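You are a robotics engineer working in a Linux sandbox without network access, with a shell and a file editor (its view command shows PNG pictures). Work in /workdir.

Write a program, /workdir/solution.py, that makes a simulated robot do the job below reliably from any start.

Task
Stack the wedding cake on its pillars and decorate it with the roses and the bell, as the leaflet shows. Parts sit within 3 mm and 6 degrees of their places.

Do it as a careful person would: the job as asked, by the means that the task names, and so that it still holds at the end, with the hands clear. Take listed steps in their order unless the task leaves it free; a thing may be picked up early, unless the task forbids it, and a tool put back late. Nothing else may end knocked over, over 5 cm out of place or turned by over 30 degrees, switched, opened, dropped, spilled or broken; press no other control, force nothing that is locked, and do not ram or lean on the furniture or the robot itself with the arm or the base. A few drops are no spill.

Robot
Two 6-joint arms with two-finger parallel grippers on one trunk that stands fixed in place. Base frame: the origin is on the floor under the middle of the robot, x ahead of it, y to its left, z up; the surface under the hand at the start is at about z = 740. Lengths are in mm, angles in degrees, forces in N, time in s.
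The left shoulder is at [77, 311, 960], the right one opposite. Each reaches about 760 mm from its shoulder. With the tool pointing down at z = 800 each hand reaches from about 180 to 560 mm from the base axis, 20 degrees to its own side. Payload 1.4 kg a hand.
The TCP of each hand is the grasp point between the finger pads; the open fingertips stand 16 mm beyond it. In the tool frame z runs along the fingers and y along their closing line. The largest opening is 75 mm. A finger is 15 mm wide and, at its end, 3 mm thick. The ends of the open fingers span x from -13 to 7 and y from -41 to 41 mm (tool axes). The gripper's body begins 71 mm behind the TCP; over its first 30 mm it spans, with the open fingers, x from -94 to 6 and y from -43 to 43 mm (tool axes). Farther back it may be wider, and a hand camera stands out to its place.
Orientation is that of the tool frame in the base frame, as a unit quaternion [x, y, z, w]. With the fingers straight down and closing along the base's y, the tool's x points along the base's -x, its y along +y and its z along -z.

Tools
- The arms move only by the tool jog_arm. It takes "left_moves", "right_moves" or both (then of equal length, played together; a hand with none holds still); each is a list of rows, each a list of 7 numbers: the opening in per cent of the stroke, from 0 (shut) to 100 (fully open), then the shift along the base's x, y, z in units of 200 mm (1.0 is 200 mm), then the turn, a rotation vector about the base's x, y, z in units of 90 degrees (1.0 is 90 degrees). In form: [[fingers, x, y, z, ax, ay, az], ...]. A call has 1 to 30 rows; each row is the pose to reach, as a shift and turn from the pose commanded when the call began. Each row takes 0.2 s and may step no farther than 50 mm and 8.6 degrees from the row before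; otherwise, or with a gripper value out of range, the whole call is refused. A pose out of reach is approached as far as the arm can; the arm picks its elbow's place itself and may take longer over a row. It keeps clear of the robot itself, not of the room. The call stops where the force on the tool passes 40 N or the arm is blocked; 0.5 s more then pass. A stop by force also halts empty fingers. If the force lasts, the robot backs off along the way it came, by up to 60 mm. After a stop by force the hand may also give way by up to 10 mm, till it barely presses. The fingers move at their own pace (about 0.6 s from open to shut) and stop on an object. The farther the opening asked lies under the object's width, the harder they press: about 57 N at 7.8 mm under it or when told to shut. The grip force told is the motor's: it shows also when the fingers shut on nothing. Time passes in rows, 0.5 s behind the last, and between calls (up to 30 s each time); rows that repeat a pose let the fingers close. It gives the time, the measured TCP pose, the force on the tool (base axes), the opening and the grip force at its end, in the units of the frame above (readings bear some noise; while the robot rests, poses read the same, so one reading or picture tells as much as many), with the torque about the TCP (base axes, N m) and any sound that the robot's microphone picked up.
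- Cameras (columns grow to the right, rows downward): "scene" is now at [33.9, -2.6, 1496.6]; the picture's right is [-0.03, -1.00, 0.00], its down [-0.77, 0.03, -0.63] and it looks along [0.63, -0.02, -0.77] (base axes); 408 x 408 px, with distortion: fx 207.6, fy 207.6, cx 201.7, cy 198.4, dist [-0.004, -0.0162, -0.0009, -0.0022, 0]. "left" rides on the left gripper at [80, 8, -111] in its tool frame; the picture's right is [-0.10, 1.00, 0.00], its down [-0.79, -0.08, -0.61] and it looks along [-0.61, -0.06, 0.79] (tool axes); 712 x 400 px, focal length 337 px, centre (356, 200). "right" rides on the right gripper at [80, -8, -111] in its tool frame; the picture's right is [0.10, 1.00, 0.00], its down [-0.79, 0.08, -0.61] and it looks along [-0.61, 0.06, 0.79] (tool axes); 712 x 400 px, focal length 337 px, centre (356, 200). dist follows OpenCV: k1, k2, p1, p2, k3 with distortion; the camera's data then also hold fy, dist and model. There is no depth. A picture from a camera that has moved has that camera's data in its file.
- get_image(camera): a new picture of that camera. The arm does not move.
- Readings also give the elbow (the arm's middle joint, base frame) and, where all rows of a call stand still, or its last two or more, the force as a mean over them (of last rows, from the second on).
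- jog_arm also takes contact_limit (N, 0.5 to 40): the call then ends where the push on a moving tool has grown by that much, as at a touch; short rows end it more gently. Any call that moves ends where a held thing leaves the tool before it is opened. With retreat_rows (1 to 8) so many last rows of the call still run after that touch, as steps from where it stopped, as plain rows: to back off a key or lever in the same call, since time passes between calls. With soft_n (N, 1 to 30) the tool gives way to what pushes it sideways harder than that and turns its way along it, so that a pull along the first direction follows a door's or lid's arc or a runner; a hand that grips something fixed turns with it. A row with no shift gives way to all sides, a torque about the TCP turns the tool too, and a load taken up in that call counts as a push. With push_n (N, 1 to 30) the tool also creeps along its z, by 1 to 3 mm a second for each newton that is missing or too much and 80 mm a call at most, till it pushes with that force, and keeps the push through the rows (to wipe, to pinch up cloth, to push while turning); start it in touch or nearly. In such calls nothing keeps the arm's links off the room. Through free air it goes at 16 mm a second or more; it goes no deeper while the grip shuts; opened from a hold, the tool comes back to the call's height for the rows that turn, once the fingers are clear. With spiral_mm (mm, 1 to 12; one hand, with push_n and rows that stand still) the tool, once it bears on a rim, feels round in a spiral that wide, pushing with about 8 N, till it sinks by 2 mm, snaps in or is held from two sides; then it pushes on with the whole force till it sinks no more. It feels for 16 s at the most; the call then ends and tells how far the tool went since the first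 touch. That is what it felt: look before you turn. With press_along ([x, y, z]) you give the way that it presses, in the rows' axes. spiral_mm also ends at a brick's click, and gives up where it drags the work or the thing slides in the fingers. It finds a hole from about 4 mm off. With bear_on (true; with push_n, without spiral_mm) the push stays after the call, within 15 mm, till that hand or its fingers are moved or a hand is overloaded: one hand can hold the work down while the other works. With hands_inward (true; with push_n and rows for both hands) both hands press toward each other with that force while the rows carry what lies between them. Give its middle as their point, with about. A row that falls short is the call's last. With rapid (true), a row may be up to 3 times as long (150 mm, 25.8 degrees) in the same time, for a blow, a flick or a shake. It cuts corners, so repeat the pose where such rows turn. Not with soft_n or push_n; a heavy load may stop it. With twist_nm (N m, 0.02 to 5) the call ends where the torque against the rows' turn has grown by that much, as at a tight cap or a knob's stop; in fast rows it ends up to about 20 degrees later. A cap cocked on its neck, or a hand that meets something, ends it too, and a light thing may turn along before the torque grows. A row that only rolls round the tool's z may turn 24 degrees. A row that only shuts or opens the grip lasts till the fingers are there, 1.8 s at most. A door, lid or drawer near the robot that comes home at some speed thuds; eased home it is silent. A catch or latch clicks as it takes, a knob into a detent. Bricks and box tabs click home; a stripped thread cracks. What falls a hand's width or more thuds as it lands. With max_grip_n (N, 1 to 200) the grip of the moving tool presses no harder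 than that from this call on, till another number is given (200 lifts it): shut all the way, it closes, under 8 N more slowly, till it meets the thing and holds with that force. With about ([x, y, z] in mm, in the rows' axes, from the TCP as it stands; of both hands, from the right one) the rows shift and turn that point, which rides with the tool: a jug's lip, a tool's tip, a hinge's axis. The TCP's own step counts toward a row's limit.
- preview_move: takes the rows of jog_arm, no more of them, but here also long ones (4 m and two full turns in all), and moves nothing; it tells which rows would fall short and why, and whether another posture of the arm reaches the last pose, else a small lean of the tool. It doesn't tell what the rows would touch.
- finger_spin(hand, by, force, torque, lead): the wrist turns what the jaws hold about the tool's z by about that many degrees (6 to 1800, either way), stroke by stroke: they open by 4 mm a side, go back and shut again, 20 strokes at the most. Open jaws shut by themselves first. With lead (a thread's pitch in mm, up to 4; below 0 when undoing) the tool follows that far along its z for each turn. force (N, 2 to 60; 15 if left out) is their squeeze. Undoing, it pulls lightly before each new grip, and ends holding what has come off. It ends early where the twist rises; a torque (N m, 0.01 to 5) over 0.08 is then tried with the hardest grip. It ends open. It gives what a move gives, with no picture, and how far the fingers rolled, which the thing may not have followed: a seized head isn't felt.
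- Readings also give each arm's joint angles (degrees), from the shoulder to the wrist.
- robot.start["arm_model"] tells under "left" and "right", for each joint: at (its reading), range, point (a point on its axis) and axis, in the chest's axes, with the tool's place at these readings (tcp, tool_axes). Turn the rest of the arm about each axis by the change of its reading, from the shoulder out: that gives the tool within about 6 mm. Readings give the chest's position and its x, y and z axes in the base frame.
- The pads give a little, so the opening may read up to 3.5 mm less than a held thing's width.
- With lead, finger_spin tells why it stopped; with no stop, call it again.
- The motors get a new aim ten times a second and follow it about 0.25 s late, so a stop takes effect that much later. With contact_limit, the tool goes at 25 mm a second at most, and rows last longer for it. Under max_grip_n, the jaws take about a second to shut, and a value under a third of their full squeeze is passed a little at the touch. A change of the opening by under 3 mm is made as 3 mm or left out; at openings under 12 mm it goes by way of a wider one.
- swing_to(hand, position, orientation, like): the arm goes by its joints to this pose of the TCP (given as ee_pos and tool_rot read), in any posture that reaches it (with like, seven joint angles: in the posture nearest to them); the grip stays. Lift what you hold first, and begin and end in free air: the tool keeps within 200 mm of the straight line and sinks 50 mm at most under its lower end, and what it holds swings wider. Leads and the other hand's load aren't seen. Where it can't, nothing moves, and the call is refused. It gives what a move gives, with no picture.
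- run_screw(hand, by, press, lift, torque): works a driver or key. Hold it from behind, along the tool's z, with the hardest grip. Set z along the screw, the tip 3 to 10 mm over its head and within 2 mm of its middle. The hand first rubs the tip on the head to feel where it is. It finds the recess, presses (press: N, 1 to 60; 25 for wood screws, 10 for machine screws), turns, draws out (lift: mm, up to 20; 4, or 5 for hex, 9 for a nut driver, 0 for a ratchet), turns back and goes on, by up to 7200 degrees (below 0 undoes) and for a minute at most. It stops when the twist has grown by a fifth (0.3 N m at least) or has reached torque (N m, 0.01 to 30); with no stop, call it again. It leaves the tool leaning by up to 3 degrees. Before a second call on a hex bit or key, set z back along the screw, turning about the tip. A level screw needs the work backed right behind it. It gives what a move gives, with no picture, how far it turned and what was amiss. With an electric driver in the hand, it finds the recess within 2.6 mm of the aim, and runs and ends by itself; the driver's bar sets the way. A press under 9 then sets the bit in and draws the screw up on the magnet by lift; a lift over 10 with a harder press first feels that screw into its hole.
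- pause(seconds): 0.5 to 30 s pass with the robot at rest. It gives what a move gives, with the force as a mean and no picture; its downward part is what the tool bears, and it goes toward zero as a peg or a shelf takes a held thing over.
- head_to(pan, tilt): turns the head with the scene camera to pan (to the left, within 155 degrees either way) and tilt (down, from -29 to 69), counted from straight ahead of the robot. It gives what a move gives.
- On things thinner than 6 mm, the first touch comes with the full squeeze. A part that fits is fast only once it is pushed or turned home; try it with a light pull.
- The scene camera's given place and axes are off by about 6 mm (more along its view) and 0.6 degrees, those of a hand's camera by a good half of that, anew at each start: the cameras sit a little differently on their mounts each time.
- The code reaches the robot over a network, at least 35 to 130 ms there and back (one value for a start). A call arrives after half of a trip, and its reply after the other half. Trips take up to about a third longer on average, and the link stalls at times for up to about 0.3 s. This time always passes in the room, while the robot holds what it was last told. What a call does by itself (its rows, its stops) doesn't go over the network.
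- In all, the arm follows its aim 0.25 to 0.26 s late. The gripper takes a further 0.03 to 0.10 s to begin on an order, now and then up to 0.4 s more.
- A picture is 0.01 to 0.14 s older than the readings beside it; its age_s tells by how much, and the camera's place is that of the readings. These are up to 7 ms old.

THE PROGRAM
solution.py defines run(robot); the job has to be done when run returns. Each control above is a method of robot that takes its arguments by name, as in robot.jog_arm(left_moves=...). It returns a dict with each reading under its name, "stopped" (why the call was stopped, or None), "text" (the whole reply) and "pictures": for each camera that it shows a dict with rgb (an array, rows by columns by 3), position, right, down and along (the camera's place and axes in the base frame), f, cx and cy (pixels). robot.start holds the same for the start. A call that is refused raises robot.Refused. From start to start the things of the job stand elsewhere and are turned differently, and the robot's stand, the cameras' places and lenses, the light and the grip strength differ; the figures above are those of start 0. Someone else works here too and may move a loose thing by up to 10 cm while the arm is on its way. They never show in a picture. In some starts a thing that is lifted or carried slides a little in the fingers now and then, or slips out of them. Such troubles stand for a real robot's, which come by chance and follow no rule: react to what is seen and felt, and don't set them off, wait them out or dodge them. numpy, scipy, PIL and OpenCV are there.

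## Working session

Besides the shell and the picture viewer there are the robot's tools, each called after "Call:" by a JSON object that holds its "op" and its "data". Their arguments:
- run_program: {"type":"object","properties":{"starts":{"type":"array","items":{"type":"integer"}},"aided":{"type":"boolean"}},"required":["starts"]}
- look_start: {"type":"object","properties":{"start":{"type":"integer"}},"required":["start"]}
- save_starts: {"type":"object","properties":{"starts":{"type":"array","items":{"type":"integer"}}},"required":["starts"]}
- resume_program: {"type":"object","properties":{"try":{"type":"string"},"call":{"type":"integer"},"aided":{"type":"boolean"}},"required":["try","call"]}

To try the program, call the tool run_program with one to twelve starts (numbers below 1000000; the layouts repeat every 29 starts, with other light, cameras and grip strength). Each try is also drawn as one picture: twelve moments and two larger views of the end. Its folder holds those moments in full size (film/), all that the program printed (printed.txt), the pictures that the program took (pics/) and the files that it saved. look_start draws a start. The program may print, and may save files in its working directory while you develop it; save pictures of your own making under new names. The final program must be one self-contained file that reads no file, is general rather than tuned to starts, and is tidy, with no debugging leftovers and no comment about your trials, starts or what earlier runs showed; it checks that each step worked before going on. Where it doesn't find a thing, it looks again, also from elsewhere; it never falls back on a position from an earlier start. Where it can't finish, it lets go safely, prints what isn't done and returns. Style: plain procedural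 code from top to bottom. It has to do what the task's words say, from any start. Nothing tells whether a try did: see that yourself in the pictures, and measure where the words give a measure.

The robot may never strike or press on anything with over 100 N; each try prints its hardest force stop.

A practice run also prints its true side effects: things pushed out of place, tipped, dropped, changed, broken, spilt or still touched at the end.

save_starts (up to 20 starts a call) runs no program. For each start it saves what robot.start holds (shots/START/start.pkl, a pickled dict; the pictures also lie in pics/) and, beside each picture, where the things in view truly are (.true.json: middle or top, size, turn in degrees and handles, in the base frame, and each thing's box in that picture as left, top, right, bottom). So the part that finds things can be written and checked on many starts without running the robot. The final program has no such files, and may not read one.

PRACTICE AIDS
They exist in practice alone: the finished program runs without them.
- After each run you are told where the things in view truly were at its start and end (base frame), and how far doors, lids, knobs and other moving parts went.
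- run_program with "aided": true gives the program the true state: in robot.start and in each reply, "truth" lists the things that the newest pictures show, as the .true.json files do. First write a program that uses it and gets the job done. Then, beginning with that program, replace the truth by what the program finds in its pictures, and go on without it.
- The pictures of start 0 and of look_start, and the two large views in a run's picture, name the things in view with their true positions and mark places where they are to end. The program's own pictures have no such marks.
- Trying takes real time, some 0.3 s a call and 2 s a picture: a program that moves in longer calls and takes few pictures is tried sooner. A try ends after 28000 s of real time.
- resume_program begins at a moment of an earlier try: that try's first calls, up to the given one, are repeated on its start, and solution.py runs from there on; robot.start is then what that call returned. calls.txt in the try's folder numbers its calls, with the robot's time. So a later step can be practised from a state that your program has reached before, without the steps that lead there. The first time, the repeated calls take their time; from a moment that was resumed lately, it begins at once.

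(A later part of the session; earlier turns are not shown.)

```bash
cd /workdir; ls; ls dev; wc -l dev/*.py; cat dev/mk.sh; cat dev/core.py
```

```text
dev
pics
runs
shots
solution.py
start0
tmp
an_back.py
an_cal.py
an_cal2.py
an_n.py
an_ramp.py
an_tip.py
cal.py
core.py
dbg.py
geo.py
ld.py
lib0.py
lib1.py
main.py
mk.sh
mont.py
parts.py
peg.py
scene.py
tier.py
views.py
vis.py
zoom.py
   34 dev/an_back.py
   67 dev/an_cal.py
   39 dev/an_cal2.py
   22 dev/an_n.py
   12 dev/an_ramp.py
   42 dev/an_tip.py
   49 dev/cal.py
  330 dev/core.py
   64 dev/dbg.py
   42 dev/geo.py
    6 dev/ld.py
   32 dev/lib0.py
   73 dev/lib1.py
   31 dev/main.py
   14 dev/mont.py
  156 dev/parts.py
  275 dev/peg.py
   53 dev/scene.py
    0 dev/tier.py
   15 dev/views.py
   43 dev/vis.py
   13 dev/zoom.py
 1412 total
#!/bin/bash
# mk.sh [run mark] < experiment
cd /workdir
cat ${PARTS:-dev/core.py dev/cal.py dev/parts.py dev/scene.py dev/peg.py dev/tier.py dev/main.py} dev/dbg.py > solution.py
if [ -n "$1" ]; then python3 -c "
import pickle,base64,sys
m=pickle.load(open('/workdir/runs/$1/log.pkl','rb'))['marks']['$2']
print('STATE=%r'%base64.b64encode(pickle.dumps(m)))
print('resume at call',m['call'],file=sys.stderr)" >> solution.py; fi
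cat >> solution.py
import cv2
import numpy as np
from scipy.optimize import least_squares, minimize
from scipy.spatial.transform import Rotation

TABLE = 740.0
UP = np.array([0.0, 0.0, 1.0])
JOINTS = [0, 1, 3, 4, 5, 6]
FRICTION = np.radians([0.19, 0.34, 0.3, 0.28, 0.22, 0.2])
BACKLASH = 0.11
STIFFNESS = np.array([80.0, 80, 80, 10, 10, 10])
FINGER_TIP = np.array([5.8, 39.2, 14.6])
BOTTOM_TOP = 816.5
PILLAR_HOLES = [(32.5, 32.5), (32.5, -32.5), (-32.5, -32.5), (-32.5, 32.5)]
ROSE_HOLES = [(-80 * np.cos(a), 80 * np.sin(a)) for a in np.radians([80, 48, 16, -16, -48, -80])]
BOTTOM_HOLES = np.array([(x, y, 0.0) for x, y in PILLAR_HOLES + ROSE_HOLES])
MIDDLE_HOLES = np.array([(x * 21.2 / 32.5, y * 21.2 / 32.5, 0.0) for x, y in PILLAR_HOLES])


class Failed(Exception):
    """A step could not be done."""


def turn(vector):
    return cv2.Rodrigues(np.asarray(vector, float))[0]


def turn_of(matrix):
    return Rotation.from_matrix(matrix).as_rotvec()


def spin(degrees):
    return turn([0, 0, np.radians(degrees)])


def tidy(matrix):
    u, _, vt = np.linalg.svd(matrix)
    return u @ vt


def attitude(heading, pitch, roll=0.0):
    """Tool axes: fingers down, swung forward by pitch, rolled about themselves, facing heading."""
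    return spin(heading) @ turn([0, np.radians(180 - pitch), 0]) @ spin(roll)


def norm(vector):
    return float(np.linalg.norm(vector))


# ---------------------------------------------------------------- arm model

def new_arm(robot, side):
    model = robot.start["arm_model"][side]
    chest = np.array(robot.start["chest position"], float)
    axes = np.array(model["axis"])[JOINTS]
    s = 1 if side == "left" else -1
    arm = {
        "robot": robot, "side": side, "sign": s,
        "zero": np.radians(np.array(model["at"])[JOINTS]),
        "range": np.radians(np.array(model["range"])[JOINTS]),
        "points": np.array(model["point"])[JOINTS] + chest,
        "axes": axes / np.linalg.norm(axes, axis=1)[:, None],
        "tcp": np.array(model["tcp"]) + chest,
        "tool": tidy(np.array(model["tool_axes"]).T),
        "mount": np.array([80.5, 7.9 * s, -111.1]),
        "mount_axes": tidy(np.array([[-0.0975 * s, -0.787, -0.609], [0.995, -0.0768 * s, -0.0597 * s], [0, -0.612, 0.791]])),
        "lens": np.array([80.5, 7.9 * s, -111.1]),
        "errors": np.r_[np.zeros(6), 0, 0.05, 0, 0.45, 0.6, 0.4, BACKLASH, np.zeros(3)],
        "q": np.zeros(6), "slack": 0.0, "opening": 75.0, "sag": np.zeros(3), "white": np.ones(3, np.float32),
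    }
    take_reading(arm, robot.start)
    arm["aim"] = arm["read"]
    return arm


def take_reading(arm, reply):
    side = arm["side"]
    arm["read"] = (np.array(reply[side + "_ee_pos"], float), Rotation.from_quat(reply[side + "_tool_rot"]).as_matrix())
    rounded = np.radians(np.array(reply[side + "_joint angles"])[JOINTS])
    q = solve(arm, *arm["read"], rounded, margin=-9)
    q = rounded if q is None else q
    arm["slack"] = float(np.clip(arm["slack"] + np.degrees(q[0] - arm["q"][0]) / arm["errors"][12], -1, 1))
    arm["q"] = q
    arm["width"] = reply[side + "_width"]
    arm["force"] = np.array(reply[side + "_force"], float)


def chain(arm, q):
    """Tool place and axes, and each joint's axis and point, at joint angles q."""
    rot, shift, axes, points = np.eye(3), np.zeros(3), [], []
    for axis, point, angle in zip(arm["axes"], arm["points"], q - arm["zero"]):
        axes.append(rot @ axis)
        points.append(rot @ point + shift)
        step = turn(axis * angle)
        shift = rot @ (point - step @ point) + shift
        rot = rot @ step
    return rot @ arm["tcp"] + shift, rot @ arm["tool"], np.array(axes), np.array(points)


def solve(arm, place, rot, start=None, margin=2.5):
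    """Joint angles for a tool pose, or None where it is out of reach."""
    q = (arm["q"] if start is None else start).copy()
    low, high = arm["range"][:, 0] + np.radians(margin), arm["range"][:, 1] - np.radians(margin)
    for _ in range(50):
        p, r, axes, points = chain(arm, q)
        miss = np.r_[place - p, 200 * turn_of(rot @ r.T)]
        if norm(miss) < 0.05:
            return q
        jac = np.vstack([np.cross(axes, p - points).T, 200 * axes.T])
        step = np.linalg.solve(jac.T @ jac + 25 * np.eye(6), jac.T @ miss)
        q = np.clip(q + step * min(1, 0.4 / np.abs(step).max()), low, high)
    return None


def error_terms(arm, q):
    """How the joints' offsets, their flex under gravity and the first joint's backlash shift and turn the tool."""
    p, r, axes, points = chain(arm, q)
    masses = [(1.5, (points[1] + points[2]) / 2), (1.0, (points[2] + points[3]) / 2),
              (0.45, points[4]), (0.4, points[5]), (0.75, p + r @ [-35, 0, -95])]
    torque = np.array([sum(axes[i] @ np.cross(at - points[i], -0.00981 * kg * UP) for kg, at in masses[max(i - 1, 0):])
                       for i in range(6)])
    jac = np.radians(np.vstack([np.cross(axes, p - points).T, axes.T]))
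    return np.c_[jac, jac * torque, -jac[:, 0] * arm["slack"]]


def true_pose(arm, read=None, terms=None, errors=None):
    place, rot = arm["read"] if read is None else read
    terms = error_terms(arm, arm["q"]) if terms is None else terms
    off = terms @ (arm["errors"] if errors is None else errors)[:13]
    return place + off[:3], turn(off[3:]) @ rot


def to_reading(arm, place, rot):
    """The reading, and its joint angles, at which the tool truly has this pose."""
    q = solve(arm, place, rot, margin=0)
    if q is None:
        return None
    off = error_terms(arm, q) @ arm["errors"][:13]
    place, rot = place - off[:3], turn(-off[3:]) @ rot
    q = solve(arm, place, rot, q)
    return None if q is None else (place, rot, q)


# ---------------------------------------------------------------- moving

def play_together(arms, paths, **options):
    """Send each tool through its poses, one a row. Returns why they stopped, or None."""
    for first in range(0, len(paths[0]), 30):
        parts = [path[first:first + 30] for path in paths]
        moves = {}
        for arm, part in zip(arms, parts):
            place, rot = arm["aim"]
            rows = [[arm["opening"] / 0.75, *((p - place) / 200), *(turn_of(r @ rot.T) / (np.pi / 2))] for p, r in part]
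            moves[arm["side"] + "_moves"] = np.array(rows).tolist()
        reply = arms[0]["robot"].jog_arm(**moves, **options)
        for arm, part in zip(arms, parts):
            take_reading(arm, reply)
            arm["aim"] = part[-1]
        if reply["stopped"] or any(norm(arm["aim"][0] - arm["read"][0]) > 40 for arm in arms):
            for arm in arms:
                arm["aim"] = arm["read"]
            return reply["stopped"] or "fell short"
    return None


def play(arm, poses, **options):
    return play_together([arm], [poses], **options)


def line(start, end, step):
    (p0, r0), (p1, r1) = start, end
    swing = turn_of(r1 @ r0.T)
    count = int(max(1, np.ceil(norm(p1 - p0) / step), np.ceil(np.degrees(norm(swing)) / min(7, step / 2))))
    return [(p0 + (p1 - p0) * k / count, turn(swing * k / count) @ r0) for k in range(1, count + 1)]


def travel(arm, place, rot, step=40.0):
    """Move by the joints to a true pose, keeping to the height of the higher end for most of the way."""
    goal = to_reading(arm, np.asarray(place, float), rot)
    if goal is None:
        raise Failed("the %s arm cannot reach %s" % (arm["side"], np.round(place)))
    start = arm["q"]
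    ends = arm["read"][0][2], goal[0][2]
    poses, last = [], arm["aim"]
    for share in np.linspace(0, 1, 81)[1:]:
        q = start + (goal[2] - start) * share
        p, r = chain(arm, q)[:2]
        height = min(ends) + abs(ends[1] - ends[0]) * min(1, 3 * (share if ends[0] < ends[1] else 1 - share))
        lift = next((lift for lift in np.arange(height - p[2], 0, -8) if solve(arm, p + lift * UP, r, q) is not None), 0)
        p = p + lift * UP
        if share == 1 or norm(p - last[0]) > step * min(1, 0.3 + 3 * share, 3.3 - 3 * share) or np.degrees(norm(turn_of(r @ last[1].T))) > 5.5:
            poses += line(last, (p, r), 48)
            last = (p, r)
    return play(arm, poses + poses[-1:])


def guided(arm, poses, load=None):
    """Aims that bring the tool through true poses in spite of the joints' friction and of a load (force, point in the tool)."""
    last, aims = arm["q"], []
    for place, rot in poses:
        goal = to_reading(arm, place, rot)
        if goal is None:
            raise Failed("the %s arm cannot reach %s" % (arm["side"], np.round(place)))
        q = goal[2]
        way = np.clip((q - last) / np.radians(0.02) + (q - arm["q"]) / np.radians(5), -1, 1)
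        lead = FRICTION * way
        lead[0] += np.radians(arm["errors"][12]) * (way[0] - arm["slack"])
        if load is not None:
            _, _, axes, points = chain(arm, q)
            lead += np.cross(axes, place + rot @ load[1] - points) @ load[0] / 1000 / STIFFNESS
        last = q
        aims += line(aims[-1] if aims else arm["aim"], chain(arm, q + lead)[:2], 45)
    return aims + aims[-1:]


def glide(arm, *stops, step=12.0, learn=0.6):
    """Straight, exact moves through true poses. Returns what is left of the way, and allows for that share of it from now on."""
    poses = [true_pose(arm)]
    for stop in stops:
        poses += line(poses[-1], stop, step)
    stopped = play(arm, guided(arm, [(place + arm["sag"], rot) for place, rot in poses[1:]]))
    place, rot = true_pose(arm)
    left = stops[-1][0] - place + (stops[-1][1] - rot) @ [15, 0, 50]
    if not stopped:
        arm["sag"] = np.clip(arm["sag"] + learn * left * [1, 1, 0.5], -5, 5)
    return left


def set_fingers(arm, opening, rows=3, **options):
    arm["opening"] = opening
    return play(arm, [arm["aim"]] * rows, **options)


# ---------------------------------------------------------------- cameras

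def look(arm):
    """A picture of the hand's camera with the true poses of tool and camera."""
    picture = arm["robot"].get_image(camera=arm["side"])["pictures"][arm["side"]]
    rot = tidy(np.c_[picture["right"], picture["down"], picture["along"]]) @ arm["mount_axes"].T
    view = {"rgb": picture["rgb"].astype(np.float32), "f": picture["f"], "white": arm["white"],
            "middle": np.array([picture["cx"], picture["cy"]]) - 0.5,
            "read": (picture["position"] - rot @ arm["mount"], rot), "terms": error_terms(arm, arm["q"])}
    return placed(arm, view, arm["errors"])


def placed(arm, view, errors):
    place, rot = true_pose(arm, view["read"], view["terms"], errors)
    return dict(view, tool=(place, rot), at=place + rot @ arm["lens"], axes=rot @ arm["mount_axes"] @ turn(np.radians(errors[13:])))


def project(view, points):
    local = (np.asarray(points, float) - view["at"]) @ view["axes"]
    return local[..., :2] / local[..., 2:] * view["f"] + view["middle"]


def rays(view, pixels):
    flat = (np.asarray(pixels, float) - view["middle"]) / view["f"]
    return np.concatenate([flat, np.ones_like(flat[..., :1])], axis=-1) @ view["axes"].T


def on_level(view, pixels, height):
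    ray = rays(view, pixels)
    return view["at"] + ray * (height - view["at"][2]) / ray[..., 2:]


def dark_spots(view):
    """Middles of small dark spots on an even, bright ground."""
    grey = view["rgb"].mean(2)
    ground = cv2.morphologyEx(cv2.GaussianBlur(grey, (0, 0), 1), cv2.MORPH_CLOSE, np.ones((33, 33)))
    count, labels, boxes, _ = cv2.connectedComponentsWithStats((grey < 0.72 * ground).astype(np.uint8))
    spots = []
    for i in range(1, count):
        x, y, w, h, area = boxes[i]
        if area < max(10, 0.55 * w * h) or max(w, h) > 32 or min(x, y) < 5 or x + w + 5 > grey.shape[1] or y + h + 5 > grey.shape[0]:
            continue
        window = np.s_[y - 5:y + h + 5, x - 5:x + w + 5]
        spot = (labels[window] == i).astype(np.uint8)
        ring = grey[window][cv2.dilate(spot, np.ones((9, 9))) > cv2.dilate(spot, np.ones((5, 5)))]
        if ring.mean() < 110 or ring.std() > 0.06 * ring.mean():
            continue
        weight = np.clip((0.85 - grey[window] / ring.mean()) / 0.25, 0, 1) * cv2.dilate(spot, np.ones((5, 5)))
        moments = cv2.moments(weight.astype(np.float32))
        if moments["m00"] > 6:
            spots.append((x - 5 + moments["m10"] / moments["m00"], y - 5 + moments["m01"] / moments["m00"]))
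    return np.array(spots).reshape(-1, 2)


def match(found, pattern, near, yaw, reach, swing, slack=3.5):
    """Pair found points (x, y) with a rigid pattern lying near the given place and yaw. Returns the pairs' indices."""
    found, pattern = found[:, 0] + 1j * found[:, 1], pattern[:, 0] + 1j * pattern[:, 1]
    expected = np.exp(1j * np.radians(yaw))
    guesses = [(i, a, expected) for i in range(len(found)) for a in range(len(pattern))]
    guesses += [(i, a, (found[j] - found[i]) / (pattern[b] - pattern[a])) for i, a, _ in guesses
                for j in range(i) for b in range(len(pattern)) if b != a]
    best, best_score = np.zeros((2, 0), int), 0
    for i, a, factor in guesses:
        middle = found[i] - factor * pattern[a]
        away, turned = abs(middle - complex(*near[:2])), abs(np.angle(factor / expected, deg=True))
        if abs(abs(factor) - 1) > 0.1 or away > reach or turned > swing:
            continue
        gaps = np.abs(found[:, None] - middle - factor * pattern)
        score = np.clip(1.5 - gaps.min(0) / slack, 0, 1).sum() - 0.2 * (away / reach + turned / swing)
        if score > best_score:
            paired = np.nonzero(gaps.min(0) < 1.5 * slack)[0]
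            best, best_score = np.array([gaps.argmin(0)[paired], paired]), score
    return best


def finger_tips(bright):
    """Where the tips of the two open fingers show in a picture."""
    tips = []
    for left in (215, 395):
        window = bright[115:235, left:left + 105]
        _, labels = cv2.connectedComponents((window < np.percentile(window[-25:], 25) + 30).astype(np.uint8))
        rows, columns = np.nonzero(labels == np.bincount(labels[-1][labels[-1] > 0]).argmax())
        y, x = rows.min() + 115, int(round(columns[rows <= rows.min() + 1].mean())) + left
        patch = bright[y - 6:y + 12, x - 12:x + 13]
        level = (np.median(patch[:4]) + np.median(patch[10:14, 11:14])) / 2
        rows, columns = np.nonzero(cv2.resize(patch, None, fx=8, fy=8, interpolation=cv2.INTER_CUBIC) < level)
        tips.append(((columns[:1024].mean() + 0.5) / 8 + x - 12.5, (rows[:1024].mean() + 0.5) / 8 + y - 6.5))
    return np.array(tips)


def find_lens(arm, views):
    """The camera's place on the gripper, from where it sees the open fingertips."""
    tips = finger_tips(np.median([view["rgb"].max(2) for view in views], axis=0))
    lines = rays(dict(views[0], axes=arm["mount_axes"]), tips)
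    across = [np.eye(3) - np.outer(ray, ray) / (ray @ ray) for ray in lines]
    ends = [FINGER_TIP * [1, -1, 1], FINGER_TIP]
    arm["lens"] = np.linalg.solve(across[0] + across[1], across[0] @ ends[0] + across[1] @ ends[1])
```

```bash
cd /workdir; cat dev/cal.py dev/parts.py
```

```text
def calibrate(arms, cake, yaw):
    """Fit both arms' errors to pictures of the bottom tier's holes. Returns the tier's place and yaw."""
    sightings = []
    for arm in arms:
        s, views, whites = arm["sign"], [], []
        set_fingers(arm, 75, rows=1)
        for x, y, z, heading, pitch in [(-20, 90, 950, -70, 15), (-30, 80, 885, -65, 30), (-50, 30, 920, -30, 10), (-60, 0, 880, 0, 18), (-80, 30, 910, 15, 5)]:
            place = np.array([cake[0] + x, cake[1] + s * y, z])
            pitch = next(p for p in range(pitch, 60, 4) if to_reading(arm, place, attitude(s * heading, p)))
            travel(arm, place, attitude(s * heading, pitch))
            views.append(look(arm))
        travel(arm, [300, s * 330, 980], attitude(0, 10))
        find_lens(arm, views)
        for view in views:
            view = placed(arm, view, arm["errors"])
            spots = dark_spots(view)
            seen, holes = match(on_level(view, spots, BOTTOM_TOP), BOTTOM_HOLES, cake, yaw, 45, 60)
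            if len(seen) >= 4:
                sightings.append((arms.index(arm), view, spots[seen], holes))
                around = cv2.blur(view["rgb"], (5, 5))[tuple(np.clip(spots[seen] + [18, 0], 0, [711, 399]).astype(int).T[::-1])]
                whites += list(around / around[:, 1:2])
        if sum(sighting[0] == arms.index(arm) for sighting in sightings) < 4:
            print("few", [(s[0], len(s[3])) for s in sightings])
            return None
        arm["white"] = np.median(whites, axis=0).astype(np.float32)
    prior = np.r_[arms[0]["errors"], arms[1]["errors"], cake[:2], yaw]
    spread = np.r_[np.tile(np.r_[[0.6, 1, 1, 1, 1, 2], 0.01, 0.04, 0.05, 0.2, 0.4, 0.4, 0.025, [0.3] * 3], 2), 15, 15, 30]
    play_spread = np.r_[0.4, 0.4, 0.3, np.radians([0.1, 0.1, 0.15])]

    def misfit(x):
        values = prior + x[:35] * spread
        holes = BOTTOM_HOLES @ spin(values[34]).T + [values[32], values[33], BOTTOM_TOP]
        parts = [x]
        for (k, view, spots, which), loose in zip(sightings, x[35:].reshape(-1, 6) * play_spread):
            view = placed(arms[k], view, values[16 * k:16 * k + 16])
            view = dict(view, at=view["at"] + loose[:3], axes=turn(loose[3:]) @ view["axes"])
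            parts.append((project(view, holes[which]) - spots).ravel() / 0.3)
        return np.concatenate(parts)

    fit = least_squares(misfit, np.zeros(35 + 6 * len(sightings)), loss="soft_l1", f_scale=2, max_nfev=15)
    values = prior + fit.x[:35] * spread
    if fit.cost > 100:
        print("bad", fit.cost)
        return None
    arms[0]["errors"], arms[1]["errors"] = values[:16], values[16:32]
    print("cal", [(s[0], len(s[3])) for s in sightings], fit.cost, values[32:], "\n", values[:16], arms[0]["lens"], "\n", values[16:32], arms[1]["lens"])
    return np.array([values[32], values[33], BOTTOM_TOP]), values[34]


# ---------------------------------------------------------------- round parts in pictures

def pillar_profile(spike, height):
    return [(-spike, 1.0), (7 - spike, 3.6), (0, 3.6), (0, 9.4), (3, 9.4), (3, 7), (height - 15, 7), (height - 15, 9.4), (height, 9.4)]


ROSE_PROFILE = [(-22, 0.5), (-18, 2.1), (0, 2.1), (0, 7.6), (8, 10.6), (17, 12.8), (21, 8.5)]
BELL_PROFILE = [(-22, 0.5), (-18, 2.1), (0, 2.1), (0, 16.5), (3, 16), (10, 12.2), (22, 10.4), (28, 8), (31, 3), (33, 3), (36, 4.2), (39, 2)]
STEM = (-0.27, -0.53, 0.4)
WOOD = (0.3, -0.55, 0.55)
PILLAR = {"colour": "white", "rack": 790, "pitch": 52, "width": 18.5, "pad": 0, "force": 30}
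ROSE = {"profile": ROSE_PROFILE, "rings": (), "rack": 770, "pitch": 60, "width": 27, "hold": 17, "pad": 3, "force": 20}
PARTS = {
    "tall pillar": dict(PILLAR, profile=pillar_profile(44, 50), rings=(3.0, 35.3), hold=41),
    "short pillar": dict(PILLAR, profile=pillar_profile(33, 30), rings=(3.0, 15.3), hold=22),
    "red rose": dict(ROSE, colour=(1.3, -0.1, 0.7)),
    "pink rose": dict(ROSE, colour=(0.55, 0.1, 0.45)),
    "yellow rose": dict(ROSE, colour=(0.1, -1.4, 0.8)),
    "bell": dict(ROSE, profile=BELL_PROFILE, colour=(0.3, -1.4, 0.8), width=23, hold=19, pad=10, force=20),
}


def likeness(view, colour):
    """How well each pixel fits a colour: white, gold, or one given by redness, blueness and spread."""
    rgb = view["rgb"] / view["white"]
    if colour == "white":
        return np.clip((3 * rgb[..., 2] - 2 * rgb[..., 1]) / 170, -0.2, 1.3)
    if colour == "gold":
        return np.clip(1.5 * np.log((rgb.min(2, where=[True, True, False], initial=999) + 30) / (rgb[..., 2] + 30)), 0, 1.3)
    logs = np.log(cv2.GaussianBlur(rgb, (0, 0), 0.7) + 8)
    redness, blueness = np.minimum(logs[..., 0] - logs[..., 1], 1.3), np.maximum(logs[..., 2] - logs[..., 1], -1.4)
    near = 1 - np.hypot(redness - colour[0], blueness - colour[1]) / colour[2]
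    return np.clip(1.5 * near, 0, 1) * np.clip((rgb.max(2) - 25) / 30, 0, 1)


def edges(image, blur=4):
    return cv2.GaussianBlur(image, (0, 0), 0.7) - cv2.GaussianBlur(image, (0, 0), blur)


def outline(view, part, seat, axis):
    """Polygons in the picture that cover the part's stem, its body and its gold rings."""
    side = np.cross(axis, view["at"] - seat)
    side /= norm(side)
    angles = np.linspace(0, 2 * np.pi, 24, endpoint=False)
    circle = np.outer(np.cos(angles), side) + np.outer(np.sin(angles), np.cross(side, axis))
    count = len(part["profile"])
    sizes = np.array(part["profile"] + [(height + edge, 9.9) for height in part["rings"] for edge in (0.9, -0.9)], float)
    circles = project(view, seat + sizes[:, :1, None] * axis + sizes[:, 1:, None] * circle).astype(np.float32)
    hulls = [cv2.convexHull(np.vstack(circles[k:k + 2]))[:, 0] for k in range(count - 1)]
    rings = [np.vstack([circles[k, :13], circles[k + 1, 12::-1]]) for k in range(count, len(circles), 2)]
    mouth = [project(view, seat + part["profile"][-1][0] * axis + 6 * circle)] if rings else []
    return {"stem": hulls[:2], "body": hulls[3:], "rings": rings, "mouth": mouth}


def stencil(filled, cut, corner, size):
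    canvas = np.zeros((size[1] * 4, size[0] * 4), np.uint8)
    for polygons, value in ((filled, 255), (cut, 0)):
        for polygon in polygons:
            cv2.fillPoly(canvas, [np.round((polygon - corner + 0.375) * 64).astype(np.int32)], value, shift=4)
    return cv2.resize(canvas, tuple(size), interpolation=cv2.INTER_AREA).astype(np.float32) / 255


def frame(polygons, margin):
    points = np.vstack(polygons)
    corner = np.floor(points.min(0)).astype(int) - margin
    return corner, np.ceil(points.max(0)).astype(int) + margin - corner


def crop(image, corner, size):
    return cv2.warpAffine(image, np.float32([[1, 0, -corner[0]], [0, 1, -corner[1]]]), tuple(size), flags=cv2.INTER_NEAREST)


def slide(marks, filled, cut, reach, blur):
    """How well a stencil fits a picture's marks at each shift up to reach (pixels)."""
    corner, size = frame(filled, 3 * blur)
    shape = stencil(filled, cut, corner, size)
    piece = crop(marks, corner - reach, size + 2 * reach)
    scores = [cv2.matchTemplate(layer, shape, cv2.TM_CCORR) for layer in cv2.split(piece)]
    return (scores[0] if len(scores) == 1 else np.linalg.norm(scores, axis=0)) / (shape * edges(shape, blur)).sum()


def peak(scores):
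    _, score, _, (x, y) = cv2.minMaxLoc(cv2.resize(scores, None, fx=8, fy=8, interpolation=cv2.INTER_CUBIC))
    return score, (np.array([x, y]) + 0.5) / 8 - len(scores) / 2


def marks_of(view, colour, blur):
    """A picture's edges in one colour, worked out once."""
    key = ("marks", colour, blur)
    if key not in view:
        view[key] = edges(likeness(view, colour), blur)
    return view[key]


def features(view, part, seat, axis, reach):
    """Heights along the part of what shows best on it, each with its scores for shifts up to reach."""
    shape = outline(view, part, seat, axis)
    if part["rings"]:
        return [(height, slide(marks_of(view, "gold", 2), [ring], [], reach, 2)) for height, ring in zip(part["rings"], shape["rings"])]
    return [(part["profile"][-1][0] / 2, slide(marks_of(view, part["colour"], 4), shape["body"], [], reach, 4)),
            (part["profile"][0][0] / 2, slide(marks_of(view, STEM, 4), shape["stem"], shape["body"], reach, 4))]


def find_standing(view, part, seat, reach):
    """Look for an upright part within reach (mm) of a place. Returns how well it shows, and its place."""
    middle = UP * part["profile"][-1][0] / 2
    for distance in (reach, 3):
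        pixels = int(distance * view["f"] / norm(seat - view["at"])) + 2
        shape = outline(view, part, seat, UP)
        score, step = peak(slide(marks_of(view, part["colour"], 4), shape["body"], shape["rings"] + shape["mouth"], pixels, 4))
        seat = on_level(view, project(view, seat + middle) + step, seat[2] + middle[2]) - middle
    return score, seat


def find_held(view, part, grip, doubt):
    """Fit the part's seat and axis in the tool's frame, starting from grip. Returns how well it shows, and the new grip.

    Its distance from the camera may change by about doubt (mm).
    """
    place, rot = view["tool"]
    tip = part["profile"][0][0]
    sight = grip[0] + tip * grip[1] - rot.T @ (view["at"] - place)
    sight /= norm(sight)
    across = np.array([[sight[2], 0, -sight[0]], [0, 1, 0], sight])

    def posed(x):
        swing = turn(np.radians([x[3], x[4], 0]))
        return swing @ grip[0] + x[:3] @ across, swing @ grip[1]

    def pixel(x, height):
        seat, axis = posed(x)
        return project(view, place + rot @ (seat + height * axis))

    def fitted(x, seen):
        return least_squares(lambda x: np.r_[np.ravel([(pixel(x, h) - at) / error for h, at, error in seen]), x / [2, 2, doubt, 2.5, 2.5]], x).x

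    x, error = np.zeros(5), 0.4 if part["rings"] else 2.5
    found = features(view, part, place + rot @ grip[0], rot @ grip[1], 28)
    _, step = peak(sum(cv2.GaussianBlur(cv2.dilate(scores, np.ones((9, 1))), (0, 0), 1) for _, scores in found))
    x = fitted(x, [(height, pixel(x, height) + step, error) for height, _ in found])
    for reach in (7, 3):
        seat, axis = posed(x)
        peaks = [(height, *peak(scores)) for height, scores in features(view, part, place + rot @ seat, rot @ axis, reach)]
        seen = [(height, pixel(x, height) + step, error) for height, _, step in peaks]
        x = fitted(x, seen)
    seat, axis = posed(x)
    shape = outline(view, part, place + rot @ seat, rot @ axis)
    corner, size = np.round(pixel(x, tip)).astype(int) - [11, 6], np.array([23, 22 if part["rings"] else 14])
    piece = crop(view["rgb"][..., 2], corner - 8, size + 16)
    fit, step = peak(-cv2.matchTemplate(piece, cv2.GaussianBlur(stencil(shape["stem"], [], corner, size), (0, 0), 0.8), cv2.TM_CCOEFF_NORMED))
    view["tipfit"] = (round(fit, 2), step)
    if fit > 0.85 and np.abs(step).max() < 7.5:
        x = fitted(x, seen + [(tip, pixel(x, tip) + step, 0.3)])
    return min(score for _, score, _ in peaks), posed(x)
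```

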